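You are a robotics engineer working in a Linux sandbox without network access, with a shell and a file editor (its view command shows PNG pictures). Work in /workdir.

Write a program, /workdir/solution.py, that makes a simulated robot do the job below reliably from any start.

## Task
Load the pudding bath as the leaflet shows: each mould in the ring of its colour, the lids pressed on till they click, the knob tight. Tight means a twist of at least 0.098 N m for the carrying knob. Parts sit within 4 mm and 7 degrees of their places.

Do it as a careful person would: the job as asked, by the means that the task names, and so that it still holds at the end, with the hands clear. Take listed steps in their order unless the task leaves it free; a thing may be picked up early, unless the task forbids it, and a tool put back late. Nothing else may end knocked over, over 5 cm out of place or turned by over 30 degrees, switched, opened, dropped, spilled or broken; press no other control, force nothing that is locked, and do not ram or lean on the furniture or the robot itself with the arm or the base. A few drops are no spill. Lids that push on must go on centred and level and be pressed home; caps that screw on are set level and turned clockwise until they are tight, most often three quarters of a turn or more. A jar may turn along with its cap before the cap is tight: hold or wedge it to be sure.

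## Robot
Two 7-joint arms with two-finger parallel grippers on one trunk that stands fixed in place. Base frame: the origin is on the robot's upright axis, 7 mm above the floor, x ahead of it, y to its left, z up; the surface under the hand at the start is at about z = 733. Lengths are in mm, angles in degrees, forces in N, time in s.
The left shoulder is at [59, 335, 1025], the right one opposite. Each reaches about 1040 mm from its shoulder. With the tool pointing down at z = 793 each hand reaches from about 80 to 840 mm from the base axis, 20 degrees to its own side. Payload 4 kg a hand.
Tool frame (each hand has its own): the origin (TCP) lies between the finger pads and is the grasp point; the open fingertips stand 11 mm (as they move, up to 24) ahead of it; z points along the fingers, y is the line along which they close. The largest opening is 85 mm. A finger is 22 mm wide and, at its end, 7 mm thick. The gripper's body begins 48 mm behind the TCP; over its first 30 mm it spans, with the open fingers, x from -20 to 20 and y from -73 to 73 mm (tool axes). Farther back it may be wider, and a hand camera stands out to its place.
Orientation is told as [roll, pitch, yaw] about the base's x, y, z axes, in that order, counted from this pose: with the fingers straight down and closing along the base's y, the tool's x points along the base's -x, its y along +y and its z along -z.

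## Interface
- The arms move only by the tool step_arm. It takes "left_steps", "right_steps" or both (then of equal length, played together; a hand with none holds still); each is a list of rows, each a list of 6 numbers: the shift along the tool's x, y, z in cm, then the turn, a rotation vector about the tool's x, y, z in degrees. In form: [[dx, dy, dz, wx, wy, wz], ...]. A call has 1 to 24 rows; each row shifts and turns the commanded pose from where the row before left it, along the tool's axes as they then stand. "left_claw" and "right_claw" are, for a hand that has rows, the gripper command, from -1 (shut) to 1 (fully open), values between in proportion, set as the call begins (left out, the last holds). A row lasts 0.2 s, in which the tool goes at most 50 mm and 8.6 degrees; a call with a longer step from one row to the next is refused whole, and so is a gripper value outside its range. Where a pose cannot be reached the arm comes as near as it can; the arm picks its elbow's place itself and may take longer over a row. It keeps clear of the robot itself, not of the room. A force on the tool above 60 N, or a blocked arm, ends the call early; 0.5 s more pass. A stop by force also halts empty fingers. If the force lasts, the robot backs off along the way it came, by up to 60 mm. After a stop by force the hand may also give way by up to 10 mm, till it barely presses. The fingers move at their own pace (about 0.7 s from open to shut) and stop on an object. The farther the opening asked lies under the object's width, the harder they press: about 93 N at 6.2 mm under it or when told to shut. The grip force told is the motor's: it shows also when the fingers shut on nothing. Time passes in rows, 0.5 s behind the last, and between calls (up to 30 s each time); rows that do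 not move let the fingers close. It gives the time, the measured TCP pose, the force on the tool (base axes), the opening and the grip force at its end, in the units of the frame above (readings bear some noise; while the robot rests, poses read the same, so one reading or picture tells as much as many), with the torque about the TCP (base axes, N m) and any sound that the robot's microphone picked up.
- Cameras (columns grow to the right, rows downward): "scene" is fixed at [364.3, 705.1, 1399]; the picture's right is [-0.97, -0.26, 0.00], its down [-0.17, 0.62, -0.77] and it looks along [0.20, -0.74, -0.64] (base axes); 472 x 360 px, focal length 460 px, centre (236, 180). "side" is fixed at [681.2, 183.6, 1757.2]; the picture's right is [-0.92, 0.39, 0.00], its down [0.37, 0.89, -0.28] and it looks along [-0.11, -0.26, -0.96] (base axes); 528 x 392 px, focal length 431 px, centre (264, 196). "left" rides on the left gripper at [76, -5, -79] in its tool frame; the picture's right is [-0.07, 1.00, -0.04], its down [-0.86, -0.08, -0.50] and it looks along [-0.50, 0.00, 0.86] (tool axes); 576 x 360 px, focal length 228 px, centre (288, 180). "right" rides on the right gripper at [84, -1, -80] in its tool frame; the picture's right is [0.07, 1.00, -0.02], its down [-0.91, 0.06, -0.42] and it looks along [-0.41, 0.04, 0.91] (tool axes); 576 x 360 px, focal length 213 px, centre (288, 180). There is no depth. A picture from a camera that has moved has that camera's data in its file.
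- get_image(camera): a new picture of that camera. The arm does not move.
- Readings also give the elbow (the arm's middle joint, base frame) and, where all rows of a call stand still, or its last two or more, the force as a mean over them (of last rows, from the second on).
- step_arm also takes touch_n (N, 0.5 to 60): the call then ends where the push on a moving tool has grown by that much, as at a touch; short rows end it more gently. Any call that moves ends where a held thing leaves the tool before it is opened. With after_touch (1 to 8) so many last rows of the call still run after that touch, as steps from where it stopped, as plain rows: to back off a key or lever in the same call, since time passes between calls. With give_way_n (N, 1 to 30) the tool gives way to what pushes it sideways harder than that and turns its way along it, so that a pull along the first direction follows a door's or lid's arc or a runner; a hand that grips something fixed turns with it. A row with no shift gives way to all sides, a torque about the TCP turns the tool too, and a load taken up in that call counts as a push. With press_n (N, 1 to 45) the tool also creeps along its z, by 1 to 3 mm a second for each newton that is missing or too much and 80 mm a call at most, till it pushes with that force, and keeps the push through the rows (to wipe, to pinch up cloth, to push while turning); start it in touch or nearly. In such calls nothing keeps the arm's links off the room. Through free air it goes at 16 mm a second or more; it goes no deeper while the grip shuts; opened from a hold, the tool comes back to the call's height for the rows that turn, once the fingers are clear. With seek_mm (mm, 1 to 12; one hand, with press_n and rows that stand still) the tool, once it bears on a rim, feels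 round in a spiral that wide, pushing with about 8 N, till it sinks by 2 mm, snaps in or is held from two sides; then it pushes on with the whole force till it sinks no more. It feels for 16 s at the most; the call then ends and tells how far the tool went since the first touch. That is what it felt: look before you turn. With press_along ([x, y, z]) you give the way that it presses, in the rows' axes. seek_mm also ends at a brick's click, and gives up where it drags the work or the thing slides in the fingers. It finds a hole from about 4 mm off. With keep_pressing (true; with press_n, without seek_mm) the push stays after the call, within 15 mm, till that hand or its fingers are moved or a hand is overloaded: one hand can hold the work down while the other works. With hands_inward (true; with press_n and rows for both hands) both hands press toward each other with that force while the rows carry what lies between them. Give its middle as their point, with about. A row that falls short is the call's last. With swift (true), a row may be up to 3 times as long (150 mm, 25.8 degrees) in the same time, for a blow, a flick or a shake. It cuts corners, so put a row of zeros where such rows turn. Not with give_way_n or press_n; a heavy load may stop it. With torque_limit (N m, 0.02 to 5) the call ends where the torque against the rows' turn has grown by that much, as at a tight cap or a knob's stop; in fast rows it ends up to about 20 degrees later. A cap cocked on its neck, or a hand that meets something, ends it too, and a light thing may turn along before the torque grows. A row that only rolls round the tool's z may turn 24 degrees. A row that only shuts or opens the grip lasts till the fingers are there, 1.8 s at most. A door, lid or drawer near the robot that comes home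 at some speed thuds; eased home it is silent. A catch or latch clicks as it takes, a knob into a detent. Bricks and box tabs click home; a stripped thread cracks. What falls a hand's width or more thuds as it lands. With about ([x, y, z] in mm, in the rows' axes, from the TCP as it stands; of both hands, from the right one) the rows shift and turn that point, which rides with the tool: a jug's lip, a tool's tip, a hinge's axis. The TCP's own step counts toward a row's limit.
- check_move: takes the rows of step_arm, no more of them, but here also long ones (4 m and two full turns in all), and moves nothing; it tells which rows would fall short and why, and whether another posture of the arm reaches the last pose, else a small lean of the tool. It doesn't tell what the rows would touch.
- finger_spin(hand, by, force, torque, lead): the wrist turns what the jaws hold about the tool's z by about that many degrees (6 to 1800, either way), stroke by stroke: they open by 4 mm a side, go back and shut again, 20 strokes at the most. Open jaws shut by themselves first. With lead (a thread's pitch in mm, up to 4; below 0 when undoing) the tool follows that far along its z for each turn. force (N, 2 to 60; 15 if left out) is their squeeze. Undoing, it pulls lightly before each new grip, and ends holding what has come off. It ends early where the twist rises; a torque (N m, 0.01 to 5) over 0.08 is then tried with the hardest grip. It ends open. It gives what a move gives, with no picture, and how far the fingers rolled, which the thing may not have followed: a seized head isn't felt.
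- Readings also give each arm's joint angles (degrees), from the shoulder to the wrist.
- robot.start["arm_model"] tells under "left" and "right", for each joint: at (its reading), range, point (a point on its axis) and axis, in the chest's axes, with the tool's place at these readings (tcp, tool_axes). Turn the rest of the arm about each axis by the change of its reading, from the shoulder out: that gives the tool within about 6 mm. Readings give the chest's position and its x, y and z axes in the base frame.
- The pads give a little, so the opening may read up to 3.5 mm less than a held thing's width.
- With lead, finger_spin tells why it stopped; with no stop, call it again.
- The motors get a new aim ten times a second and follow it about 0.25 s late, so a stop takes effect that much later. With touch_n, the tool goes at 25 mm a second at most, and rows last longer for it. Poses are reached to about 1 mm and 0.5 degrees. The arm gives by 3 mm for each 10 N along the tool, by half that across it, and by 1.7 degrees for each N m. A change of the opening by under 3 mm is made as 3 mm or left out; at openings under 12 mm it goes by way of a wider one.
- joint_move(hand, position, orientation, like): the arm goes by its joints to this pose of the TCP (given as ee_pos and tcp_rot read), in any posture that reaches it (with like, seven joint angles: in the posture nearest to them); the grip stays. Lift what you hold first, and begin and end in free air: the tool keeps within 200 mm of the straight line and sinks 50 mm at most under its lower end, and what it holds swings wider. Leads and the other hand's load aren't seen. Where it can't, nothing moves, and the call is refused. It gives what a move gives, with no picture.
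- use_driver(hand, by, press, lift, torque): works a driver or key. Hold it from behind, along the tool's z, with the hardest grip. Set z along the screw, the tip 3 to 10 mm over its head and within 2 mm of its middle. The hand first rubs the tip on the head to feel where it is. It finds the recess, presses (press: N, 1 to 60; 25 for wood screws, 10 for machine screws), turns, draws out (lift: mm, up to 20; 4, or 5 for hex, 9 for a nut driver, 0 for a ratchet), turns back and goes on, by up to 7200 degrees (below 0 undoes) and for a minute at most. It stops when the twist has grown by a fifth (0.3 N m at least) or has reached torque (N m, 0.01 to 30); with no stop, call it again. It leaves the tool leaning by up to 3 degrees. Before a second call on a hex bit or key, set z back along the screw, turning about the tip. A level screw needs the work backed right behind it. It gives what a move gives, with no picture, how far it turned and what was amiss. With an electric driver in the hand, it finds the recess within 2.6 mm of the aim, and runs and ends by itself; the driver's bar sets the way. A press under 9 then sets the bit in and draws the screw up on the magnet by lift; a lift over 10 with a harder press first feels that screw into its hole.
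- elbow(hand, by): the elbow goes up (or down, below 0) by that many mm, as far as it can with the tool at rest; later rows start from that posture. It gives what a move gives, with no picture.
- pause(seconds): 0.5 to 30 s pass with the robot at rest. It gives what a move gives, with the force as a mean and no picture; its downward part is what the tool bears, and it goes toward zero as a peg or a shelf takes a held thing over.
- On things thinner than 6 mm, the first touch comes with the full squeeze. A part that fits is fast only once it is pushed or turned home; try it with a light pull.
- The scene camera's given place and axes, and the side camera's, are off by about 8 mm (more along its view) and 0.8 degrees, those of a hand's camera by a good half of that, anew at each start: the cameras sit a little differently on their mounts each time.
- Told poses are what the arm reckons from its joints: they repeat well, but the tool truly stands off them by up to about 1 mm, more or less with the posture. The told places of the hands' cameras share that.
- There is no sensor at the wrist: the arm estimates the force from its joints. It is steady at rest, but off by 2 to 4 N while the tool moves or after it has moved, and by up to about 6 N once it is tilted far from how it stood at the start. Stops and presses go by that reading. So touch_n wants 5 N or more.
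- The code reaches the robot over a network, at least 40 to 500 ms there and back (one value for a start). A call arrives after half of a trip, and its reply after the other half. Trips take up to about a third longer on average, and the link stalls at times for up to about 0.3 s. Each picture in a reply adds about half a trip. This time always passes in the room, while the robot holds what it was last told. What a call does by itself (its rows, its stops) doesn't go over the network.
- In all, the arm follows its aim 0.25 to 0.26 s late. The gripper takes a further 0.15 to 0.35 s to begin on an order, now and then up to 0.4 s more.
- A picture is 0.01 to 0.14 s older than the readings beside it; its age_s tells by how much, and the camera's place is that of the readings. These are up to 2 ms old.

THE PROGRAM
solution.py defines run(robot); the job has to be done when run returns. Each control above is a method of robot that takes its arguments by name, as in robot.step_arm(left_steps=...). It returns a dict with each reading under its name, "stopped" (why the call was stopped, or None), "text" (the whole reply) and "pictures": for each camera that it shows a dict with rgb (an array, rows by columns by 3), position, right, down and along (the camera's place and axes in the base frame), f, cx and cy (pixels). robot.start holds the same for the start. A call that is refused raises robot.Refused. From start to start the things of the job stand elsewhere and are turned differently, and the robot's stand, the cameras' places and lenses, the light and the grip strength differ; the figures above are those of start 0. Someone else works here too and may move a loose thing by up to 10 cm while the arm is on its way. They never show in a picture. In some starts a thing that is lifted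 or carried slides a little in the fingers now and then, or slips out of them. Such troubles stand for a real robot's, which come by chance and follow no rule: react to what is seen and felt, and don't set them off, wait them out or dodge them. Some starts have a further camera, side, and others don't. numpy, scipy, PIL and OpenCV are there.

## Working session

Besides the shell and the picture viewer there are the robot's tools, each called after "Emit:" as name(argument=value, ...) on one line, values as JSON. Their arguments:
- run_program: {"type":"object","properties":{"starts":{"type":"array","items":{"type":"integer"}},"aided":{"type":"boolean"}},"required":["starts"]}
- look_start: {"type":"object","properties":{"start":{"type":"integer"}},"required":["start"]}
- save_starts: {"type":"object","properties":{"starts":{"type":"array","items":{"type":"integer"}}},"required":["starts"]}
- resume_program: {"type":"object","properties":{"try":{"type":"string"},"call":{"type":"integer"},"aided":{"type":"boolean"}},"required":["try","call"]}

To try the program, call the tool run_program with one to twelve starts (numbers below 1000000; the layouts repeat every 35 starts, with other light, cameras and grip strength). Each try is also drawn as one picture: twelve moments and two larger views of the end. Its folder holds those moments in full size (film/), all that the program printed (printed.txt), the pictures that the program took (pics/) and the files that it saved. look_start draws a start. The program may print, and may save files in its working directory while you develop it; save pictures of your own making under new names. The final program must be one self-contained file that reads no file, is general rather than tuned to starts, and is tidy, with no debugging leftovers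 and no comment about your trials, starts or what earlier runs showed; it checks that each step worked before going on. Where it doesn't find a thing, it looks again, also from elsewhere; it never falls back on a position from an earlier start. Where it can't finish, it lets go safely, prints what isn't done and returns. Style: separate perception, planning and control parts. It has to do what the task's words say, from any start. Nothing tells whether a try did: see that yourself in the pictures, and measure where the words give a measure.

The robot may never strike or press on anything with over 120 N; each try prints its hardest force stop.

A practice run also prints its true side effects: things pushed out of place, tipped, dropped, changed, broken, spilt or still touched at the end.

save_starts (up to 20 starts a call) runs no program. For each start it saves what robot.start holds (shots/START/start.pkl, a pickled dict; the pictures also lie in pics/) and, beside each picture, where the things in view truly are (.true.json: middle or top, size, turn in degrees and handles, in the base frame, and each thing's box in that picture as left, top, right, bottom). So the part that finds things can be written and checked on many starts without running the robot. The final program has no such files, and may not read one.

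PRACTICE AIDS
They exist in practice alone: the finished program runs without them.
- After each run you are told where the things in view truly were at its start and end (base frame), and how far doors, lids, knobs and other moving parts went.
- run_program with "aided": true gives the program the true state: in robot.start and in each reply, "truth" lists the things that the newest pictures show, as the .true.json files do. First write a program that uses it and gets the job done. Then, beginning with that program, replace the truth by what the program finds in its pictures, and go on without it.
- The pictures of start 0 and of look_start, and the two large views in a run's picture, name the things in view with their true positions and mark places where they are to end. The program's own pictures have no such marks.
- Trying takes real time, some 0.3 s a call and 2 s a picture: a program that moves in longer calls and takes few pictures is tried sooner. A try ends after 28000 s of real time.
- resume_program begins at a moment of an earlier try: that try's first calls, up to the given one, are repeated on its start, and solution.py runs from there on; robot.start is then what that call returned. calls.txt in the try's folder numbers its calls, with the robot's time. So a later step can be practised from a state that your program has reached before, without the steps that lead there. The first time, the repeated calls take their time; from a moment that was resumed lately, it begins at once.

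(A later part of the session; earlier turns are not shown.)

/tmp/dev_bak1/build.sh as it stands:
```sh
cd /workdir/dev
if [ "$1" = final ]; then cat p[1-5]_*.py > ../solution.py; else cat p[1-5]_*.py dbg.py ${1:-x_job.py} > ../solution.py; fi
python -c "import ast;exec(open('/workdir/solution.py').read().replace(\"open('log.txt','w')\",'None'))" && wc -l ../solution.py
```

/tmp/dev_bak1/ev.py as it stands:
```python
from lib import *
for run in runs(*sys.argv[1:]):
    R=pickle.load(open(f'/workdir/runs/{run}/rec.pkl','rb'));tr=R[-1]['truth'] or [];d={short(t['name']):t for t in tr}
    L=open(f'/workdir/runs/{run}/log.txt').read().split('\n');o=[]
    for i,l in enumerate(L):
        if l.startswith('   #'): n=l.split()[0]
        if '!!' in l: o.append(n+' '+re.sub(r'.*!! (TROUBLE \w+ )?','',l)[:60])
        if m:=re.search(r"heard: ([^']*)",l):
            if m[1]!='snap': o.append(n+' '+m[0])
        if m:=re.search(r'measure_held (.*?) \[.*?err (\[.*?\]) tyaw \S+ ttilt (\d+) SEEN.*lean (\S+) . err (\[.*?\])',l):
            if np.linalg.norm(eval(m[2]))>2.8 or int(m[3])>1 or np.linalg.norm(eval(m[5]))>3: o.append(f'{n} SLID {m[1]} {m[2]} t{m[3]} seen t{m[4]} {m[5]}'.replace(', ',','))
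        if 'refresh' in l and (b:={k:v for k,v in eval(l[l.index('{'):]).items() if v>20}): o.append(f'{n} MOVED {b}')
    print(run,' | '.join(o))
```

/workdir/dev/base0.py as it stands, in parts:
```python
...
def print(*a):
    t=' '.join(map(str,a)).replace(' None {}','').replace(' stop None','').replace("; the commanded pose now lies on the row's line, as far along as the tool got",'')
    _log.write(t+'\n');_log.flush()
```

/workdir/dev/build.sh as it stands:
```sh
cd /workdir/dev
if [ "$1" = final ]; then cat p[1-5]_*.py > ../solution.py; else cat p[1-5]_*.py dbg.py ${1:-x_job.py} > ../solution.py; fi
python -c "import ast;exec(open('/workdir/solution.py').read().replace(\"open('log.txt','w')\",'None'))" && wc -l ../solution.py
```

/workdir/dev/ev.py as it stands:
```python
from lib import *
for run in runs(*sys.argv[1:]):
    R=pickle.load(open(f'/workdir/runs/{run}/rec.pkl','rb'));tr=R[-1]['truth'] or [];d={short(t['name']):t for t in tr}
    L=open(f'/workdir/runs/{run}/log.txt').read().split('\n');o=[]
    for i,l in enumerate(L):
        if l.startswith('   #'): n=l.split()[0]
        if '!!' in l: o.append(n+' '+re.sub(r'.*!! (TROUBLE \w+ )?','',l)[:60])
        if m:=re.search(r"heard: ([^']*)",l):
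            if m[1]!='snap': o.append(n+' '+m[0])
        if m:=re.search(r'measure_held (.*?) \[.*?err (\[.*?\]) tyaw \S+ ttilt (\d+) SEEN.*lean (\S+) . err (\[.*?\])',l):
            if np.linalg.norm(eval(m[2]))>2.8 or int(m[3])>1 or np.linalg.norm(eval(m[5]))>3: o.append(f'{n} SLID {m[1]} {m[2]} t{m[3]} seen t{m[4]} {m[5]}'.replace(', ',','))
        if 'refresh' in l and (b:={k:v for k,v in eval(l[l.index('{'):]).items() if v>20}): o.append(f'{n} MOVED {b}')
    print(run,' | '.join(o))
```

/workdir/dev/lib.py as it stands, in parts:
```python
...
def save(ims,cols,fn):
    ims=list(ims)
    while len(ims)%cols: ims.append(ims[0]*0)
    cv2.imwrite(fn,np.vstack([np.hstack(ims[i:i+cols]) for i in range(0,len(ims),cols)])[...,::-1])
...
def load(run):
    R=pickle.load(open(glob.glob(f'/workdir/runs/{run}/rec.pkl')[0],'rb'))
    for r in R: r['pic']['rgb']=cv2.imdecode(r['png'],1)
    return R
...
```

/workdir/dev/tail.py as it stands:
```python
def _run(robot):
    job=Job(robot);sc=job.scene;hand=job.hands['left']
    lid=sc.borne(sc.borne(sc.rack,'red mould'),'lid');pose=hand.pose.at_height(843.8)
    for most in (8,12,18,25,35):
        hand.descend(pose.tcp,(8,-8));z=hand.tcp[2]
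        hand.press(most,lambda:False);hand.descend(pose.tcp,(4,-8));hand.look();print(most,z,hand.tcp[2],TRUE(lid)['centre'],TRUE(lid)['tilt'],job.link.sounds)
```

Emit:
run_program(starts=[153,154,155,156,157,158,159,175,176,177,178,179])

```text
start 153: the program ran to its end; ended at 914 s after 454 calls; force stops 0; side effects: none; picture: runs/041_start153/film.png
truly, at the start (base frame, mm): black iron pan middle [575.0, 53.0, 755.0], turned -93.0 degrees; mould rack middle [697.0, -20.0, 784.0], turned 84.0 degrees; red pudding mould middle [453.0, 197.0, 760.0], turned -32.0 degrees; yellow pudding mould middle [395.0, 317.0, 760.0], turned -174.0 degrees; green pudding mould middle [456.0, 110.0, 760.0], turned 141.0 degrees; blue pudding mould middle [682.0, -238.0, 760.0], turned 116.0 degrees; mould lid middle [600.0, 279.0, 747.0], turned 105.0 degrees; mould lid middle [589.0, -197.0, 747.0], turned -83.0 degrees; mould lid middle [515.0, -258.0, 747.0], turned 87.0 degrees; mould lid middle [394.0, -139.0, 747.0], turned -108.0 degrees; carrying knob middle [705.0, 187.0, 748.0], turned -39.0 degrees; lime pick middle [535.0, -346.0, 768.0], turned -88.0 degrees; lime pick middle [587.0, -347.0, 768.0], turned -88.0 degrees; lime pick middle [643.0, -345.0, 768.0], turned -88.0 degrees; tasting spoon middle [535.0, -400.0, 781.0], turned -88.0 degrees; tasting spoon middle [590.0, -398.0, 781.0], turned -88.0 degrees
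truly, at the end (base frame, mm): black iron pan middle [575.0, 53.0, 755.0], turned -93.0 degrees; mould rack middle [575.0, 53.0, 790.0], turned -92.0 degrees; red pudding mould middle [579.0, 174.0, 773.0], turned -27.0 degrees; yellow pudding mould middle [578.0, 105.0, 773.0], turned 148.0 degrees; green pudding mould middle [574.0, 4.0, 773.0], turned 129.0 degrees; blue pudding mould middle [572.0, -67.0, 773.0], turned 154.0 degrees; mould lid middle [579.0, 174.0, 806.0], turned 149.0 degrees; mould lid middle [578.0, 105.0, 806.0], turned -62.0 degrees; mould lid middle [572.0, -67.0, 806.0], turned 104.0 degrees; mould lid middle [574.0, 4.0, 806.0], turned -93.0 degrees; carrying knob middle [575.0, 53.0, 841.0], turned -86.0 degrees; tasting spoon middle [535.0, -400.0, 781.0], turned -88.0 degrees; lime pick middle [535.0, -346.0, 768.0], turned -88.0 degrees; tasting spoon middle [590.0, -398.0, 781.0], turned -88.0 degrees; lime pick middle [587.0, -347.0, 768.0], turned -88.0 degrees; spoon caddy middle [589.0, -370.0, 744.0], turned -88.0 degrees
The pudding bath is loaded.

start 154: the program ran to its end; ended at 597 s after 377 calls; force stops 0; side effects: none; picture: runs/041_start154/film.png
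truly, at the start (base frame, mm): black iron pan middle [727.0, 64.0, 766.0], turned -85.0 degrees; mould rack middle [835.0, 43.0, 795.0], turned -87.0 degrees; red pudding mould middle [605.0, -51.0, 771.0], turned -79.0 degrees; yellow pudding mould middle [841.0, 251.0, 771.0], turned 138.0 degrees; green pudding mould middle [631.0, 17.0, 771.0], turned -97.0 degrees; blue pudding mould middle [588.0, 100.0, 771.0], turned 120.0 degrees; mould lid middle [559.0, 219.0, 759.0], turned 148.0 degrees; mould lid middle [736.0, 350.0, 759.0], turned -36.0 degrees; mould lid middle [514.0, -78.0, 759.0], turned -11.0 degrees; mould lid middle [612.0, -191.0, 759.0], turned -45.0 degrees; carrying knob middle [756.0, -202.0, 760.0], turned -147.0 degrees; lime pick middle [620.0, -285.0, 779.0], turned -96.0 degrees; tasting spoon middle [617.0, -335.0, 791.0], turned -96.0 degrees; lime pick middle [677.0, -291.0, 779.0], turned -96.0 degrees; tasting spoon middle [670.0, -341.0, 791.0], turned -96.0 degrees; lime pick middle [727.0, -293.0, 779.0], turned -96.0 degrees
truly, at the end (base frame, mm): black iron pan middle [727.0, 64.0, 766.0], turned -85.0 degrees; mould rack middle [727.0, 64.0, 801.0], turned -85.0 degrees; red pudding mould middle [717.0, 184.0, 784.0], turned -22.0 degrees; yellow pudding mould middle [920.0, 294.0, 771.0], turned 141.0 degrees; green pudding mould middle [631.0, 17.0, 771.0], turned -97.0 degrees; blue pudding mould middle [588.0, 100.0, 771.0], turned 120.0 degrees; mould lid middle [559.0, 219.0, 759.0], turned 148.0 degrees; mould lid middle [736.0, 350.0, 759.0], turned -36.0 degrees; mould lid middle [514.0, -78.0, 759.0], turned -11.0 degrees; mould lid middle [612.0, -191.0, 759.0], turned -45.0 degrees; carrying knob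 middle [756.0, -202.0, 760.0], turned -147.0 degrees; orange pudding pot middle [555.0, -465.0, 772.0], turned -107.0 degrees; pink pudding pot middle [538.0, -548.0, 772.0], turned -45.0 degrees; lime pick middle [620.0, -285.0, 779.0], turned -96.0 degrees; lime pick middle [677.0, -291.0, 779.0], turned -96.0 degrees; spoon caddy middle [673.0, -313.0, 755.0], turned -96.0 degrees
Mishap: no hand can move the yellow mould.
Mishap: no hand can move the yellow mould.
Mishap: no hand can move the yellow mould.
Mishap: no hand can move the yellow mould.
Mishap: no hand can move the yellow mould.
Mishap: no hand can move the yellow mould.
Mishap: no hand can move the yellow mould.
Mishap: no hand can move the yellow mould.
Not done: yellow mould into its ring; green mould into its ring; blue mould into its ring; lid onto the red mould; lid onto the yellow mould; lid onto the green mould; lid onto the blue mould; knob onto the post; knob tight; rack square in the pan.

start 155: the program ran to its end; ended at 854 s after 439 calls; force stops 0; side effects: none; picture: runs/041_start155/film.png
truly, at the start (base frame, mm): black iron pan middle [714.0, -75.0, 760.0], turned -97.0 degrees; mould rack middle [833.0, -100.0, 789.0], turned -95.0 degrees; red pudding mould middle [586.0, 206.0, 765.0], turned -148.0 degrees; yellow pudding mould middle [707.0, -337.0, 765.0], turned -2.0 degrees; green pudding mould middle [486.0, -165.0, 765.0], turned -20.0 degrees; blue pudding mould middle [576.0, -158.0, 765.0], turned -6.0 degrees; mould lid middle [507.0, 3.0, 752.0], turned -114.0 degrees; mould lid middle [541.0, -226.0, 752.0], turned 104.0 degrees; mould lid middle [805.0, -373.0, 752.0], turned -96.0 degrees; mould lid middle [583.0, -361.0,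 752.0], turned -53.0 degrees; carrying knob middle [735.0, 180.0, 753.0], turned -92.0 degrees; lime pick middle [546.0, -451.0, 772.0], turned -77.0 degrees; lime pick middle [600.0, -438.0, 772.0], turned -76.0 degrees; lime pick middle [652.0, -426.0, 772.0], turned -77.0 degrees; tasting spoon middle [559.0, -504.0, 785.0], turned -77.0 degrees; tasting spoon middle [612.0, -491.0, 785.0], turned -77.0 degrees
truly, at the end (base frame, mm): black iron pan middle [714.0, -75.0, 760.0], turned -97.0 degrees; mould rack middle [714.0, -74.0, 795.0], turned -98.0 degrees; red pudding mould middle [729.0, 46.0, 778.0], turned -154.0 degrees; yellow pudding mould middle [720.0, -23.0, 778.0], turned 122.0 degrees; green pudding mould middle [708.0, -124.0, 778.0], turned -10.0 degrees; blue pudding mould middle [699.0, -195.0, 778.0], turned 6.0 degrees; mould lid middle [729.0, 46.0, 811.0], turned -108.0 degrees; mould lid middle [720.0, -23.0, 811.0], turned 129.0 degrees; mould lid middle [708.0, -124.0, 811.0], turned -69.0 degrees; mould lid middle [699.0, -195.0, 811.0], turned -42.0 degrees; carrying knob middle [714.0, -74.0, 846.0], turned -83.0 degrees; lime pick middle [546.0, -451.0, 772.0], turned -77.0 degrees; tasting spoon middle [559.0, -504.0, 785.0], turned -77.0 degrees; lime pick middle [600.0, -438.0, 772.0], turned -76.0 degrees; tasting spoon middle [612.0, -491.0, 785.0], turned -77.0 degrees; orange pudding pot middle [486.0, -609.0, 764.0], turned -69.0 degrees
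The pudding bath is loaded.

start 156: the program ran to its end; ended at 1128 s after 503 calls; force stops 0; side effects: none; picture: runs/041_start156/film.png
truly, at the start (base frame, mm): black iron pan middle [629.0, 59.0, 753.0], turned -83.0 degrees; mould rack middle [745.0, 84.0, 780.0], turned -89.0 degrees; red pudding mould middle [479.0, -146.0, 758.0], turned -109.0 degrees; yellow pudding mould middle [520.0, 35.0, 758.0], turned 22.0 degrees; green pudding mould middle [414.0, 254.0, 758.0], turned 73.0 degrees; blue pudding mould middle [669.0, 266.0, 758.0], turned -2.0 degrees; mould lid middle [568.0, 265.0, 747.0], turned 41.0 degrees; mould lid middle [553.0, -131.0, 747.0], turned -87.0 degrees; mould lid middle [484.0, -236.0, 747.0], turned 152.0 degrees; mould lid middle [687.0, -179.0, 747.0], turned 101.0 degrees; carrying knob middle [487.0, 164.0, 747.0], turned -140.0 degrees; lime pick middle [603.0, -273.0, 768.0], turned -91.0 degrees; lime pick middle [658.0, -274.0, 768.0], turned -91.0 degrees; tasting spoon middle [602.0, -327.0, 781.0], turned -91.0 degrees; lime pick middle [711.0, -275.0, 768.0], turned -91.0 degrees; tasting spoon middle [656.0, -328.0, 781.0], turned -91.0 degrees
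truly, at the end (base frame, mm): black iron pan middle [629.0, 59.0, 753.0], turned -83.0 degrees; mould rack middle [629.0, 59.0, 786.0], turned -83.0 degrees; red pudding mould middle [615.0, 170.0, 770.0], turned -77.0 degrees; yellow pudding mould middle [624.0, 107.0, 770.0], turned 20.0 degrees; green pudding mould middle [635.0, 13.0, 770.0], turned 54.0 degrees; blue pudding mould middle [643.0, -51.0, 770.0], turned -36.0 degrees; mould lid middle [615.0, 170.0, 800.0], turned 34.0 degrees; mould lid middle [624.0, 107.0, 800.0], turned -90.0 degrees; mould lid middle [643.0, -51.0, 800.0], turned 157.0 degrees; mould lid middle [635.0, 13.0, 800.0], turned 143.0 degrees; carrying knob middle [629.0, 59.0, 833.0], turned -24.0 degrees; tasting spoon middle [602.0, -327.0, 781.0], turned -91.0 degrees; orange pudding pot middle [545.0, -560.0, 761.0], turned -93.0 degrees; lime pick middle [603.0, -273.0, 768.0], turned -91.0 degrees; tasting spoon middle [656.0, -328.0, 781.0], turned -91.0 degrees; lime pick middle [658.0, -274.0, 768.0], turned -91.0 degrees
The pudding bath is loaded.

start 157: the program ran to its end; ended at 1260 s after 656 calls; force stops 0; side effects: none; picture: runs/041_start157/film.png
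truly, at the start (base frame, mm): black iron pan middle [625.0, 45.0, 759.0], turned 101.0 degrees; mould rack middle [770.0, 35.0, 785.0], turned 93.0 degrees; red pudding mould middle [513.0, -99.0, 763.0], turned 70.0 degrees; yellow pudding mould middle [534.0, 32.0, 763.0], turned 111.0 degrees; green pudding mould middle [443.0, -146.0, 763.0], turned 33.0 degrees; blue pudding mould middle [796.0, -180.0, 763.0], turned -28.0 degrees; mould lid middle [378.0, 91.0, 752.0], turned -28.0 degrees; mould lid middle [491.0, 209.0, 752.0], turned -127.0 degrees; mould lid middle [689.0, -269.0, 752.0], turned 42.0 degrees; mould lid middle [820.0, -290.0, 752.0], turned -138.0 degrees; carrying knob middle [434.0, -303.0, 753.0], turned 34.0 degrees; lime pick middle [660.0, -431.0, 773.0], turned -80.0 degrees; tasting spoon middle [671.0, -480.0, 786.0], turned -80.0 degrees; lime pick middle [714.0, -421.0, 773.0], turned -80.0 degrees; orange pudding pot middle [605.0, -552.0, 766.0], turned -47.0 degrees; tasting spoon middle [724.0, -470.0, 786.0], turned -80.0 degrees
truly, at the end (base frame, mm): black iron pan middle [625.0, 45.0, 759.0], turned 101.0 degrees; mould rack middle [625.0, 45.0, 791.0], turned -80.0 degrees; red pudding mould middle [604.0, 153.0, 775.0], turned 95.0 degrees; yellow pudding mould middle [617.0, 90.0, 775.0], turned 107.0 degrees; green pudding mould middle [634.0, -1.0, 775.0], turned 63.0 degrees; blue pudding mould middle [645.0, -63.0, 775.0], turned -24.0 degrees; mould lid middle [617.0, 90.0, 805.0], turned -23.0 degrees; mould lid middle [604.0, 153.0, 805.0], turned -127.0 degrees; mould lid middle [634.0, -1.0, 805.0], turned 67.0 degrees; mould lid middle [645.0, -63.0, 805.0], turned -127.0 degrees; carrying knob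 middle [625.0, 45.0, 838.0], turned -69.0 degrees; tasting spoon middle [671.0, -480.0, 786.0], turned -80.0 degrees; spoon caddy middle [719.0, -443.0, 749.0], turned -80.0 degrees; lime pick middle [767.0, -412.0, 773.0], turned -80.0 degrees; tasting spoon middle [777.0, -461.0, 786.0], turned -80.0 degrees
The pudding bath is loaded.

start 158: the program ran to its end; ended at 831 s after 445 calls; force stops 0; side effects: none; picture: runs/041_start158/film.png
truly, at the start (base frame, mm): black iron pan middle [642.0, -66.0, 761.0], turned -93.0 degrees; mould rack middle [765.0, -162.0, 789.0], turned -93.0 degrees; red pudding mould middle [514.0, -255.0, 766.0], turned -169.0 degrees; yellow pudding mould middle [428.0, -25.0, 766.0], turned -15.0 degrees; green pudding mould middle [389.0, -181.0, 766.0], turned 99.0 degrees; blue pudding mould middle [500.0, -119.0, 766.0], turned -123.0 degrees; mould lid middle [465.0, 111.0, 754.0], turned -160.0 degrees; mould lid middle [832.0, -437.0, 754.0], turned -18.0 degrees; mould lid middle [433.0, -363.0, 754.0], turned -94.0 degrees; mould lid middle [660.0, -376.0, 754.0], turned -73.0 degrees; carrying knob middle [561.0, 16.0, 755.0], turned 138.0 degrees; lime pick middle [477.0, -445.0, 775.0], turned -101.0 degrees; lime pick middle [531.0, -456.0, 775.0], turned -101.0 degrees; tasting spoon middle [467.0, -498.0, 788.0], turned -101.0 degrees; tasting spoon middle [520.0, -509.0, 788.0], turned -101.0 degrees; lime pick middle [582.0, -468.0, 775.0], turned -101.0 degrees
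truly, at the end (base frame, mm): black iron pan middle [642.0, -66.0, 761.0], turned -93.0 degrees; mould rack middle [641.0, -67.0, 795.0], turned -94.0 degrees; red pudding mould middle [648.0, 49.0, 779.0], turned -146.0 degrees; yellow pudding mould middle [644.0, -18.0, 779.0], turned -17.0 degrees; green pudding mould middle [637.0, -116.0, 779.0], turned 110.0 degrees; blue pudding mould middle [635.0, -181.0, 779.0], turned -109.0 degrees; mould lid middle [648.0, 49.0, 810.0], turned -157.0 degrees; mould lid middle [635.0, -181.0, 810.0], turned -14.0 degrees; mould lid middle [637.0, -116.0, 810.0], turned -53.0 degrees; mould lid middle [644.0, -18.0, 810.0], turned -39.0 degrees; carrying knob middle [641.0, -67.0, 844.0], turned 30.0 degrees; lime pick middle [477.0, -445.0, 775.0], turned -101.0 degrees; tasting spoon middle [467.0, -498.0, 788.0], turned -101.0 degrees; lime pick middle [531.0, -456.0, 775.0], turned -101.0 degrees; tasting spoon middle [520.0, -509.0, 788.0], turned -101.0 degrees; spoon caddy middle [525.0, -481.0, 751.0], turned -101.0 degrees
The pudding bath is loaded.

start 159: the program ran to its end; ended at 1054 s after 525 calls; force stops 0; side effects: none; picture: runs/041_start159/film.png
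truly, at the start (base frame, mm): black iron pan middle [635.0, 24.0, 755.0], turned -92.0 degrees; mould rack middle [746.0, -74.0, 785.0], turned 86.0 degrees; red pudding mould middle [416.0, -174.0, 760.0], turned -78.0 degrees; yellow pudding mould middle [542.0, 5.0, 760.0], turned 134.0 degrees; green pudding mould middle [425.0, 213.0, 760.0], turned 83.0 degrees; blue pudding mould middle [470.0, 36.0, 760.0], turned -12.0 degrees; mould lid middle [687.0, 272.0, 748.0], turned -120.0 degrees; mould lid middle [769.0, 318.0, 748.0], turned 94.0 degrees; mould lid middle [814.0, -317.0, 748.0], turned -14.0 degrees; mould lid middle [569.0, -203.0, 748.0], turned 130.0 degrees; carrying knob middle [485.0, -77.0, 748.0], turned 162.0 degrees; lime pick middle [560.0, -328.0, 769.0], turned -82.0 degrees; lime pick middle [617.0, -320.0, 769.0], turned -82.0 degrees; lime pick middle [674.0, -312.0, 769.0], turned -82.0 degrees; tasting spoon middle [566.0, -381.0, 783.0], turned -82.0 degrees; tasting spoon middle [623.0, -374.0, 783.0], turned -82.0 degrees
truly, at the end (base frame, mm): black iron pan middle [635.0, 24.0, 755.0], turned -92.0 degrees; mould rack middle [634.0, 23.0, 791.0], turned -92.0 degrees; red pudding mould middle [637.0, 147.0, 774.0], turned -46.0 degrees; yellow pudding mould middle [636.0, 75.0, 774.0], turned 120.0 degrees; green pudding mould middle [632.0, -28.0, 774.0], turned 60.0 degrees; blue pudding mould middle [630.0, -100.0, 774.0], turned -21.0 degrees; mould lid middle [637.0, 147.0, 807.0], turned -128.0 degrees; mould lid middle [636.0, 75.0, 807.0], turned 51.0 degrees; mould lid middle [630.0, -100.0, 807.0], turned 8.0 degrees; mould lid middle [632.0, -28.0, 807.0], turned 149.0 degrees; carrying knob middle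 [634.0, 23.0, 844.0], turned -81.0 degrees; orange pudding pot middle [493.0, -445.0, 760.0], turned -125.0 degrees; lime pick middle [560.0, -328.0, 769.0], turned -82.0 degrees; pink pudding pot middle [459.0, -627.0, 760.0], turned -84.0 degrees; spoon caddy middle [619.0, -344.0, 744.0], turned -82.0 degrees; tasting spoon middle [680.0, -366.0, 783.0], turned -82.0 degrees
The pudding bath is loaded.

start 175: the program ran to its end; ended at 1379 s after 643 calls; force stops 0; side effects: none; picture: runs/041_start175/film.png
truly, at the start (base frame, mm): black iron pan middle [628.0, 10.0, 752.0], turned -79.0 degrees; mould rack middle [752.0, -40.0, 778.0], turned 95.0 degrees; red pudding mould middle [581.0, -268.0, 756.0], turned -68.0 degrees; yellow pudding mould middle [433.0, -20.0, 756.0], turned -83.0 degrees; green pudding mould middle [399.0, 92.0, 756.0], turned 169.0 degrees; blue pudding mould middle [509.0, 135.0, 756.0], turned -50.0 degrees; mould lid middle [527.0, 289.0, 745.0], turned -3.0 degrees; mould lid middle [657.0, 248.0, 745.0], turned 160.0 degrees; mould lid middle [540.0, -86.0, 745.0], turned 82.0 degrees; mould lid middle [511.0, -168.0, 745.0], turned 150.0 degrees; carrying knob middle [806.0, -259.0, 746.0], turned -172.0 degrees; lime pick middle [587.0, -363.0, 768.0], turned -57.0 degrees; lime pick middle [635.0, -331.0, 768.0], turned -57.0 degrees; tasting spoon middle [616.0, -407.0, 781.0], turned -57.0 degrees; lime pick middle [682.0, -300.0, 768.0], turned -57.0 degrees; tasting spoon middle [664.0, -376.0, 781.0], turned -57.0 degrees
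truly, at the end (base frame, mm): black iron pan middle [628.0, 10.0, 752.0], turned -79.0 degrees; mould rack middle [628.0, 10.0, 784.0], turned -79.0 degrees; red pudding mould middle [606.0, 119.0, 768.0], turned -39.0 degrees; yellow pudding mould middle [618.0, 56.0, 768.0], turned -80.0 degrees; green pudding mould middle [637.0, -36.0, 768.0], turned 166.0 degrees; blue pudding mould middle [650.0, -99.0, 768.0], turned -49.0 degrees; mould lid middle [650.0, -99.0, 798.0], turned -30.0 degrees; mould lid middle [606.0, 119.0, 798.0], turned 148.0 degrees; mould lid middle [618.0, 56.0, 798.0], turned 85.0 degrees; mould lid middle [637.0, -36.0, 798.0], turned -173.0 degrees; carrying knob middle [628.0, 10.0, 831.0], turned 40.0 degrees; lime pick middle [587.0, -363.0, 768.0], turned -57.0 degrees; orange pudding pot middle [514.0, -510.0, 757.0], turned -81.0 degrees; tasting spoon middle [616.0, -407.0, 781.0], turned -57.0 degrees; lime pick middle [635.0, -331.0, 768.0], turned -57.0 degrees; tasting spoon middle [664.0, -376.0, 781.0], turned -57.0 degrees
The pudding bath is loaded.

start 176: the program ran to its end; ended at 1426 s after 720 calls; force stops 0; side effects: none; picture: runs/041_start176/film.png
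truly, at the start (base frame, mm): black iron pan middle [650.0, -138.0, 753.0], turned -88.0 degrees; mould rack middle [769.0, -222.0, 780.0], turned -97.0 degrees; red pudding mould middle [547.0, -156.0, 758.0], turned -1.0 degrees; yellow pudding mould middle [753.0, 67.0, 758.0], turned 178.0 degrees; green pudding mould middle [478.0, -224.0, 758.0], turned -93.0 degrees; blue pudding mould middle [480.0, -402.0, 758.0], turned 151.0 degrees; mould lid middle [455.0, 85.0, 747.0], turned -6.0 degrees; mould lid middle [535.0, -288.0, 747.0], turned 176.0 degrees; mould lid middle [645.0, -368.0, 747.0], turned -97.0 degrees; mould lid middle [841.0, -399.0, 747.0], turned 18.0 degrees; carrying knob middle [581.0, 99.0, 747.0], turned 101.0 degrees; lime pick middle [535.0, -468.0, 767.0], turned -98.0 degrees; tasting spoon middle [529.0, -518.0, 780.0], turned -99.0 degrees; lime pick middle [589.0, -476.0, 767.0], turned -98.0 degrees; tasting spoon middle [582.0, -526.0, 780.0], turned -99.0 degrees; lime pick middle [642.0, -484.0, 767.0], turned -98.0 degrees
truly, at the end (base frame, mm): black iron pan middle [650.0, -138.0, 753.0], turned -89.0 degrees; mould rack middle [649.0, -138.0, 786.0], turned -89.0 degrees; red pudding mould middle [646.0, -27.0, 770.0], turned 4.0 degrees; yellow pudding mould middle [648.0, -90.0, 770.0], turned -179.0 degrees; green pudding mould middle [651.0, -185.0, 770.0], turned -83.0 degrees; blue pudding mould middle [652.0, -248.0, 770.0], turned -173.0 degrees; mould lid middle [646.0, -27.0, 800.0], turned -10.0 degrees; mould lid middle [648.0, -90.0, 800.0], turned -152.0 degrees; mould lid middle [651.0, -185.0, 800.0], turned -54.0 degrees; mould lid middle [652.0, -248.0, 800.0], turned 15.0 degrees; carrying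 knob middle [649.0, -138.0, 833.0], turned -55.0 degrees; lime pick middle [535.0, -468.0, 767.0], turned -98.0 degrees; tasting spoon middle [529.0, -518.0, 780.0], turned -99.0 degrees; lime pick middle [589.0, -476.0, 767.0], turned -98.0 degrees; tasting spoon middle [582.0, -526.0, 780.0], turned -99.0 degrees; spoon caddy middle [586.0, -498.0, 744.0], turned -99.0 degrees
The pudding bath is loaded.

start 177: the program ran to its end; ended at 993 s after 502 calls; force stops 0; side effects: none; picture: runs/041_start177/film.png
truly, at the start (base frame, mm): black iron pan middle [594.0, 108.0, 766.0], turned -85.0 degrees; mould rack middle [752.0, 146.0, 792.0], turned -84.0 degrees; red pudding mould middle [503.0, 57.0, 770.0], turned 2.0 degrees; yellow pudding mould middle [507.0, -29.0, 770.0], turned 164.0 degrees; green pudding mould middle [371.0, 290.0, 770.0], turned -5.0 degrees; blue pudding mould middle [430.0, 195.0, 770.0], turned 115.0 degrees; mould lid middle [733.0, 375.0, 759.0], turned 93.0 degrees; mould lid middle [550.0, 361.0, 759.0], turned -67.0 degrees; mould lid middle [526.0, -186.0, 759.0], turned 106.0 degrees; mould lid middle [703.0, -110.0, 759.0], turned 53.0 degrees; carrying knob middle [859.0, -116.0, 760.0], turned -39.0 degrees; lime pick middle [648.0, -235.0, 782.0], turned -82.0 degrees; tasting spoon middle [656.0, -288.0, 795.0], turned -82.0 degrees; lime pick middle [704.0, -227.0, 782.0], turned -82.0 degrees; tasting spoon middle [712.0, -280.0, 795.0], turned -82.0 degrees; orange pudding pot middle [568.0, -380.0, 772.0], turned -27.0 degrees
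truly, at the end (base frame, mm): black iron pan middle [594.0, 108.0, 766.0], turned -85.0 degrees; mould rack middle [595.0, 109.0, 798.0], turned -86.0 degrees; red pudding mould middle [586.0, 217.0, 782.0], turned 18.0 degrees; yellow pudding mould middle [591.0, 156.0, 782.0], turned 166.0 degrees; green pudding mould middle [598.0, 63.0, 782.0], turned -33.0 degrees; blue pudding mould middle [603.0, 0.0, 782.0], turned 91.0 degrees; mould lid middle [591.0, 156.0, 812.0], turned 15.0 degrees; mould lid middle [586.0, 217.0, 812.0], turned -81.0 degrees; mould lid middle [603.0, 0.0, 812.0], turned 106.0 degrees; mould lid middle [598.0, 63.0, 812.0], turned 78.0 degrees; carrying knob middle [595.0, 109.0, 844.0], turned 91.0 degrees; orange pudding pot middle [568.0, -380.0, 772.0], turned -27.0 degrees; pink pudding pot middle [568.0, -545.0, 772.0], turned -29.0 degrees; tasting spoon middle [656.0, -288.0, 795.0], turned -82.0 degrees; lime pick middle [648.0, -235.0, 782.0], turned -82.0 degrees; tasting spoon middle [712.0, -280.0, 795.0], turned -82.0 degrees
The pudding bath is loaded.

start 178: the program ran to its end; ended at 1072 s after 586 calls; force stops 0; side effects: none; picture: runs/041_start178/film.png
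truly, at the start (base frame, mm): black iron pan middle [698.0, 3.0, 771.0], turned -90.0 degrees; mould rack middle [838.0, -49.0, 801.0], turned -79.0 degrees; red pudding mould middle [533.0, -187.0, 776.0], turned -176.0 degrees; yellow pudding mould middle [545.0, 78.0, 776.0], turned -77.0 degrees; green pudding mould middle [496.0, -105.0, 776.0], turned -21.0 degrees; blue pudding mould middle [553.0, 160.0, 776.0], turned 118.0 degrees; mould lid middle [782.0, 275.0, 763.0], turned -169.0 degrees; mould lid middle [641.0, 231.0, 763.0], turned 90.0 degrees; mould lid middle [601.0, -86.0, 763.0], turned -50.0 degrees; mould lid middle [748.0, -258.0, 763.0], turned -31.0 degrees; carrying knob middle [662.0, -289.0, 764.0], turned -116.0 degrees; lime pick middle [647.0, -376.0, 783.0], turned -80.0 degrees; lime pick middle [699.0, -368.0, 783.0], turned -80.0 degrees; tasting spoon middle [655.0, -428.0, 796.0], turned -80.0 degrees; tasting spoon middle [709.0, -419.0, 796.0], turned -80.0 degrees; lime pick middle [754.0, -358.0, 783.0], turned -80.0 degrees
truly, at the end (base frame, mm): black iron pan middle [697.0, 2.0, 771.0], turned -91.0 degrees; mould rack middle [695.0, 0.0, 807.0], turned -91.0 degrees; red pudding mould middle [697.0, 125.0, 790.0], turned -156.0 degrees; yellow pudding mould middle [696.0, 51.0, 790.0], turned -81.0 degrees; green pudding mould middle [694.0, -53.0, 790.0], turned -7.0 degrees; blue pudding mould middle [694.0, -123.0, 790.0], turned 115.0 degrees; mould lid middle [694.0, -123.0, 823.0], turned 164.0 degrees; mould lid middle [697.0, 125.0, 823.0], turned 80.0 degrees; mould lid middle [696.0, 51.0, 823.0], turned -66.0 degrees; mould lid middle [694.0, -53.0, 823.0], turned 2.0 degrees; carrying knob middle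 [695.0, 0.0, 860.0], turned 72.0 degrees; lime pick middle [647.0, -376.0, 783.0], turned -80.0 degrees; lime pick middle [699.0, -368.0, 783.0], turned -80.0 degrees; orange pudding pot middle [665.0, -551.0, 776.0], turned -107.0 degrees; spoon caddy middle [704.0, -391.0, 759.0], turned -80.0 degrees; lime pick middle [754.0, -358.0, 783.0], turned -80.0 degrees
Mishap: the knob has not come down tight.
Mishap: the knob has not come down tight.
The pudding bath is loaded.

start 179: the program ran to its end; ended at 1005 s after 517 calls; force stops 0; side effects: none; picture: runs/041_start179/film.png
truly, at the start (base frame, mm): black iron pan middle [670.0, -91.0, 768.0], turned -91.0 degrees; mould rack middle [774.0, -56.0, 797.0], turned -90.0 degrees; red pudding mould middle [525.0, -119.0, 773.0], turned 145.0 degrees; yellow pudding mould middle [517.0, -251.0, 773.0], turned 85.0 degrees; green pudding mould middle [526.0, -30.0, 773.0], turned -1.0 degrees; blue pudding mould middle [405.0, -63.0, 773.0], turned 159.0 degrees; mould lid middle [437.0, 107.0, 761.0], turned -33.0 degrees; mould lid middle [784.0, 164.0, 761.0], turned -180.0 degrees; mould lid middle [784.0, -282.0, 761.0], turned -17.0 degrees; mould lid middle [821.0, -378.0, 761.0], turned 46.0 degrees; carrying knob middle [693.0, -350.0, 761.0], turned -6.0 degrees; lime pick middle [609.0, -438.0, 780.0], turned -86.0 degrees; tasting spoon middle [613.0, -488.0, 793.0], turned -86.0 degrees; lime pick middle [663.0, -435.0, 780.0], turned -86.0 degrees; tasting spoon middle [667.0, -485.0, 793.0], turned -86.0 degrees; lime pick middle [717.0, -432.0, 780.0], turned -86.0 degrees
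truly, at the end (base frame, mm): black iron pan middle [670.0, -91.0, 768.0], turned -91.0 degrees; mould rack middle [670.0, -90.0, 803.0], turned -91.0 degrees; red pudding mould middle [672.0, 29.0, 786.0], turned 159.0 degrees; yellow pudding mould middle [671.0, -38.0, 786.0], turned 121.0 degrees; green pudding mould middle [668.0, -140.0, 786.0], turned 7.0 degrees; blue pudding mould middle [669.0, -209.0, 786.0], turned 160.0 degrees; mould lid middle [669.0, -209.0, 818.0], turned -72.0 degrees; mould lid middle [672.0, 29.0, 818.0], turned 153.0 degrees; mould lid middle [671.0, -38.0, 818.0], turned -31.0 degrees; mould lid middle [668.0, -140.0, 818.0], turned 114.0 degrees; carrying knob middle [670.0, -90.0, 854.0], turned 44.0 degrees; orange pudding pot middle [567.0, -601.0, 774.0], turned -53.0 degrees; spoon caddy middle [665.0, -457.0, 757.0], turned -86.0 degrees; pink pudding pot middle [548.0, -738.0, 774.0], turned -40.0 degrees
The pudding bath is loaded.
```

```bash
cd /workdir/dev; sh build.sh; python - <<'EOF'
import pickle
s=pickle.load(open('/workdir/shots/0/start.pkl','rb'));m=s['arm_model']['left']
print([j['range'] for j in m['joints']] if 'joints' in m else m.keys())
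EOF
```

```text
1988 ../solution.py
dict_keys(['at', 'range', 'point', 'axis', 'slides', 'tcp', 'tool_axes'])
```

Emit:
run_program(starts=[178], aided=true)

```text
start 178: the program ran to its end; ended at 1110 s after 577 calls; force stops 0; side effects: none; picture: runs/042_start178/film.png
truly, at the start (base frame, mm): black iron pan middle [698.0, 3.0, 771.0], turned -90.0 degrees; mould rack middle [838.0, -49.0, 801.0], turned -79.0 degrees; red pudding mould middle [533.0, -187.0, 776.0], turned -176.0 degrees; yellow pudding mould middle [545.0, 78.0, 776.0], turned -77.0 degrees; green pudding mould middle [496.0, -105.0, 776.0], turned -21.0 degrees; blue pudding mould middle [553.0, 160.0, 776.0], turned 118.0 degrees; mould lid middle [782.0, 275.0, 763.0], turned -169.0 degrees; mould lid middle [641.0, 231.0, 763.0], turned 90.0 degrees; mould lid middle [601.0, -86.0, 763.0], turned -50.0 degrees; mould lid middle [748.0, -258.0, 763.0], turned -31.0 degrees; carrying knob middle [662.0, -289.0, 764.0], turned -116.0 degrees; lime pick middle [647.0, -376.0, 783.0], turned -80.0 degrees; lime pick middle [699.0, -368.0, 783.0], turned -80.0 degrees; tasting spoon middle [655.0, -428.0, 796.0], turned -80.0 degrees; tasting spoon middle [709.0, -419.0, 796.0], turned -80.0 degrees; lime pick middle [754.0, -358.0, 783.0], turned -80.0 degrees
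truly, at the end (base frame, mm): black iron pan middle [698.0, 3.0, 771.0], turned -90.0 degrees; mould rack middle [697.0, 3.0, 807.0], turned -91.0 degrees; red pudding mould middle [698.0, 128.0, 790.0], turned -156.0 degrees; yellow pudding mould middle [698.0, 55.0, 790.0], turned -80.0 degrees; green pudding mould middle [697.0, -50.0, 790.0], turned -6.0 degrees; blue pudding mould middle [697.0, -121.0, 790.0], turned 113.0 degrees; mould lid middle [697.0, -121.0, 823.0], turned 161.0 degrees; mould lid middle [698.0, 128.0, 823.0], turned 80.0 degrees; mould lid middle [698.0, 55.0, 823.0], turned -40.0 degrees; mould lid middle [697.0, -50.0, 823.0], turned 3.0 degrees; carrying knob middle [697.0, 3.0, 860.0], turned 63.0 degrees; lime pick middle [647.0, -376.0, 783.0], turned -80.0 degrees; lime pick middle [699.0, -368.0, 783.0], turned -80.0 degrees; orange pudding pot middle [665.0, -551.0, 776.0], turned -107.0 degrees; spoon caddy middle [704.0, -391.0, 759.0], turned -80.0 degrees; lime pick middle [754.0, -358.0, 783.0], turned -80.0 degrees
Mishap: the lid is not where it was.
The pudding bath is loaded.
calls 577 pics 105 cpu 121
```

```bash
cd /workdir/dev; python ev.py '042*'; grep -n "calibrate\|MISS" ../runs/042_start178/log.txt | cut -c1-220; grep -n get_image ../runs/041_start178/calls.txt | tail -52 | awk -F'[: ]' '{printf "%s ", $2}'; echo; ls ../runs/041_start178/pics/*.png | tail -52 | xargs -n1 basename | tr '\n' ' '; python - <<'EOF'
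import pickle
s=pickle.load(open('/workdir/shots/0/start.pkl','rb'));m=s['arm_model']['left'];print(m['range'])
EOF
cat mkres.py
```

```text
042_start178 #188 MISS lid [600.8, -85.6, 749.7] yaw 0.0 lean 0.0 | err [50.8, | #190 MISS lid [600.8, -85.6, 749.7] yaw 0.0 lean 0.0 | err [50.8, | #190 the lid is not where it was | #335 SLID knob [0.4,0.5,-1.2] t0 seen t0.2 [-1.6,-1.1,-3.7]
53:  = calibrate rack [837.6, -49.1, 748.8] yaw -79.0 lean 0.0 | err [-0.4, -0.1, -1.2] tyaw -79 ttilt 0 s 1.0455 [-2.01 -1.67 -6.63 -0.13  0.33 -0.47]
107:  = calibrate rack [696.6, 2.3, 756.0] yaw -90.2 lean 0.0 | err [0.6, 0.3, -0.0] tyaw -90 ttilt 0 s 1.0455 [ 5.64 -0.92 13.36 -0.48  0.04 -0.25]
270:!! MISS lid [600.8, -85.6, 749.7] yaw 0.0 lean 0.0 | err [50.8, -56.6, -0.3] tyaw -46 ttilt 0 54
274:!! MISS lid [600.8, -85.6, 749.7] yaw 0.0 lean 0.0 | err [50.8, -56.6, -0.3] tyaw -46 ttilt 0 55
240 242 249 251 259 269 275 277 285 288 432 436 438 440 442 444 446 448 450 453 455 457 459 461 463 465 467 470 473 495 499 501 503 505 507 509 511 513 516 518 520 522 524 526 528 530 532 535 557 560 571 584 
275_left.png 277_left.png 285_left.png 287_left.png 295_left.png 306_right.png 313_right.png 315_right.png 323_right.png 326_left.png 481_left.png 486_left.png 488_left.png 490_left.png 492_left.png 494_left.png 496_left.png 498_left.png 500_left.png 503_right.png 505_right.png 507_right.png 509_right.png 511_right.png 513_right.png 515_right.png 517_right.png 520_left.png 524_right.png 546_right.png 550_left.png 552_left.png 555_left.png 557_left.png 559_left.png 561_left.png 563_left.png 565_left.png 568_right.png 570_right.png 572_right.png 574_right.png 576_right.png 578_right.png 580_right.png 582_right.png 584_right.png 587_left.png 610_left.png 613_right.png 625_right.png 638_right.png [[-175.0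, 175.0], [-126.0, 126.0], [-175.0, 175.0], [2.0, 145.0], [-175.0, 175.0], [-117.0, 117.0], [-175.0, 175.0]]
# mkres.py tail.py run:call ...  -> x_res.py (scene rebuilt from the truth at that call)
from lib import *
S={}
for a in sys.argv[2:]:
    run,n=a.split(':');n=int(n);R=[r for r in pickle.load(open(f'/workdir/runs/{run}/rec.pkl','rb')) if r['n']<=n+3]
    eyes,s=eyes_of(run);t=float(re.search(rf'^{n} (\S+) s',open(f'/workdir/runs/{run}/calls.txt').read(),re.M)[1])
    th=[]
    for r in R[::-1]:
        for x in r['truth']:
            k=short(x['name'])
            if k.split()[-1] in CONES and sum(y[0]==k for y in th)<(4 if k=='lid' else 1) and not any(y[0]==k and apart(y[1],x['centre'])<20 for y in th): th.append((k,[*x['centre'][:2],x['foot_top_z'][0]],x['yaw']))
    S[round(t)]=({h:(e.offset.tolist(),e.table) for h,e in eyes.items()},s,th)
open('x_res.py','w').write(open('x_job.py').read()+f'''
_S={S!r}
_init=Job.__init__
def _i(job,robot):
    _init(job,robot);sc=job.scene;eyes,s,th=_S[min(_S,key=lambda t:abs(t-robot.start['t']))]
    for h,(o,T) in eyes.items(): job.hands[h].eye=Eye(np.array(o),T,True)
    sc.table=T;job.surveys=1
    things=[Thing(k.split()[-1],np.array(f,float),s,turned(y*UP),k.split()[0] if ' ' in k else '') for k,f,y in th]
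    sc.pan,sc.rack=(next(t for t in things if t.kind==k) for k in ('pan','rack'));sc.parts=[t for t in things if t.kind in FACE]
    dz=T-sc.pan.foot[2]
    for t in sorted(things,key=lambda t:t.foot[2]):
        t.foot[2]+=dz
        if t.foot[2]>T+3:
            t.on=sc.pan if t.kind=='rack' else min((m for m in things if m.kind=='mould'),key=lambda m:apart(m.foot,t.foot)) if t.kind=='lid' else sc.rack
            t.foot[2]=seated(t,t.on).foot[2]
            if t.kind=='lid': job.finished.add(t)
    sc.clutter=Clutter.__new__(Clutter);sc.clutter.grid=Grid(cell=4.);sc.clutter.distance=np.full(sc.clutter.grid.points.shape[:2],100.)
Job.__init__=_i
'''+open(sys.argv[1]).read())
```

```bash
cd /workdir/dev; python - <<'EOF'
from lib import *
R=load('042_start178')
ims=[R[54]['pic']['rgb'],R[55]['pic']['rgb']]+[cv2.imread(f'/workdir/runs/041_start178/pics/{n}.png')[...,::-1].copy() for n in('481_left','524_right','546_right','613_right')]
save(ims,2,'a.png')
EOF
sed -n '425,434p;470,496p;535,586p' ../runs/041_start178/calls.txt | awk '{printf "%s:%s%s ", $1,$2,($4=="get_image"?"PIC":"")}'
```

```text
425:811.4 426:812.7 427:814.3 428:815.5 429:816.8 430:818.2 431:819.7 432:819.8PIC 433:821.2 434:824.6 470:863.1PIC 471:875.2 472:878.8 473:878.8PIC 474:880.4 475:882.6 476:884.0 477:886.0 478:887.4 479:889.9 480:891.3 481:892.6 482:894.0 483:896.2 484:897.7 485:898.9 486:900.2 487:901.8 488:903.0 489:904.5 490:906.1 491:907.3 492:908.6 493:910.0 494:911.6 495:911.6PIC 496:913.0 535:970.2PIC 536:972.1 537:974.3 538:975.6 539:977.8 540:979.2 541:981.8 542:983.3 543:984.5 544:985.8 545:988.0 546:989.5 547:990.7 548:992.1 549:994.1 550:995.4 551:996.7 552:998.1 553:999.2 554:1000.6 555:1001.8 556:1003.1 557:1003.2PIC 558:1006.6 559:1010.2 560:1010.2PIC 561:1017.7 562:1019.3 563:1021.2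 564:1022.6 565:1024.2 566:1025.1 567:1026.1 568:1027.5 569:1028.8 570:1031.6 571:1031.6PIC 572:1040.8 573:1044.1 574:1045.7 575:1047.7 576:1049.0 577:1050.6 578:1051.5 579:1052.5 580:1053.9 581:1055.3 582:1058.4 583:1061.8 584:1061.9PIC 585:1068.9 586:1072.2 
```

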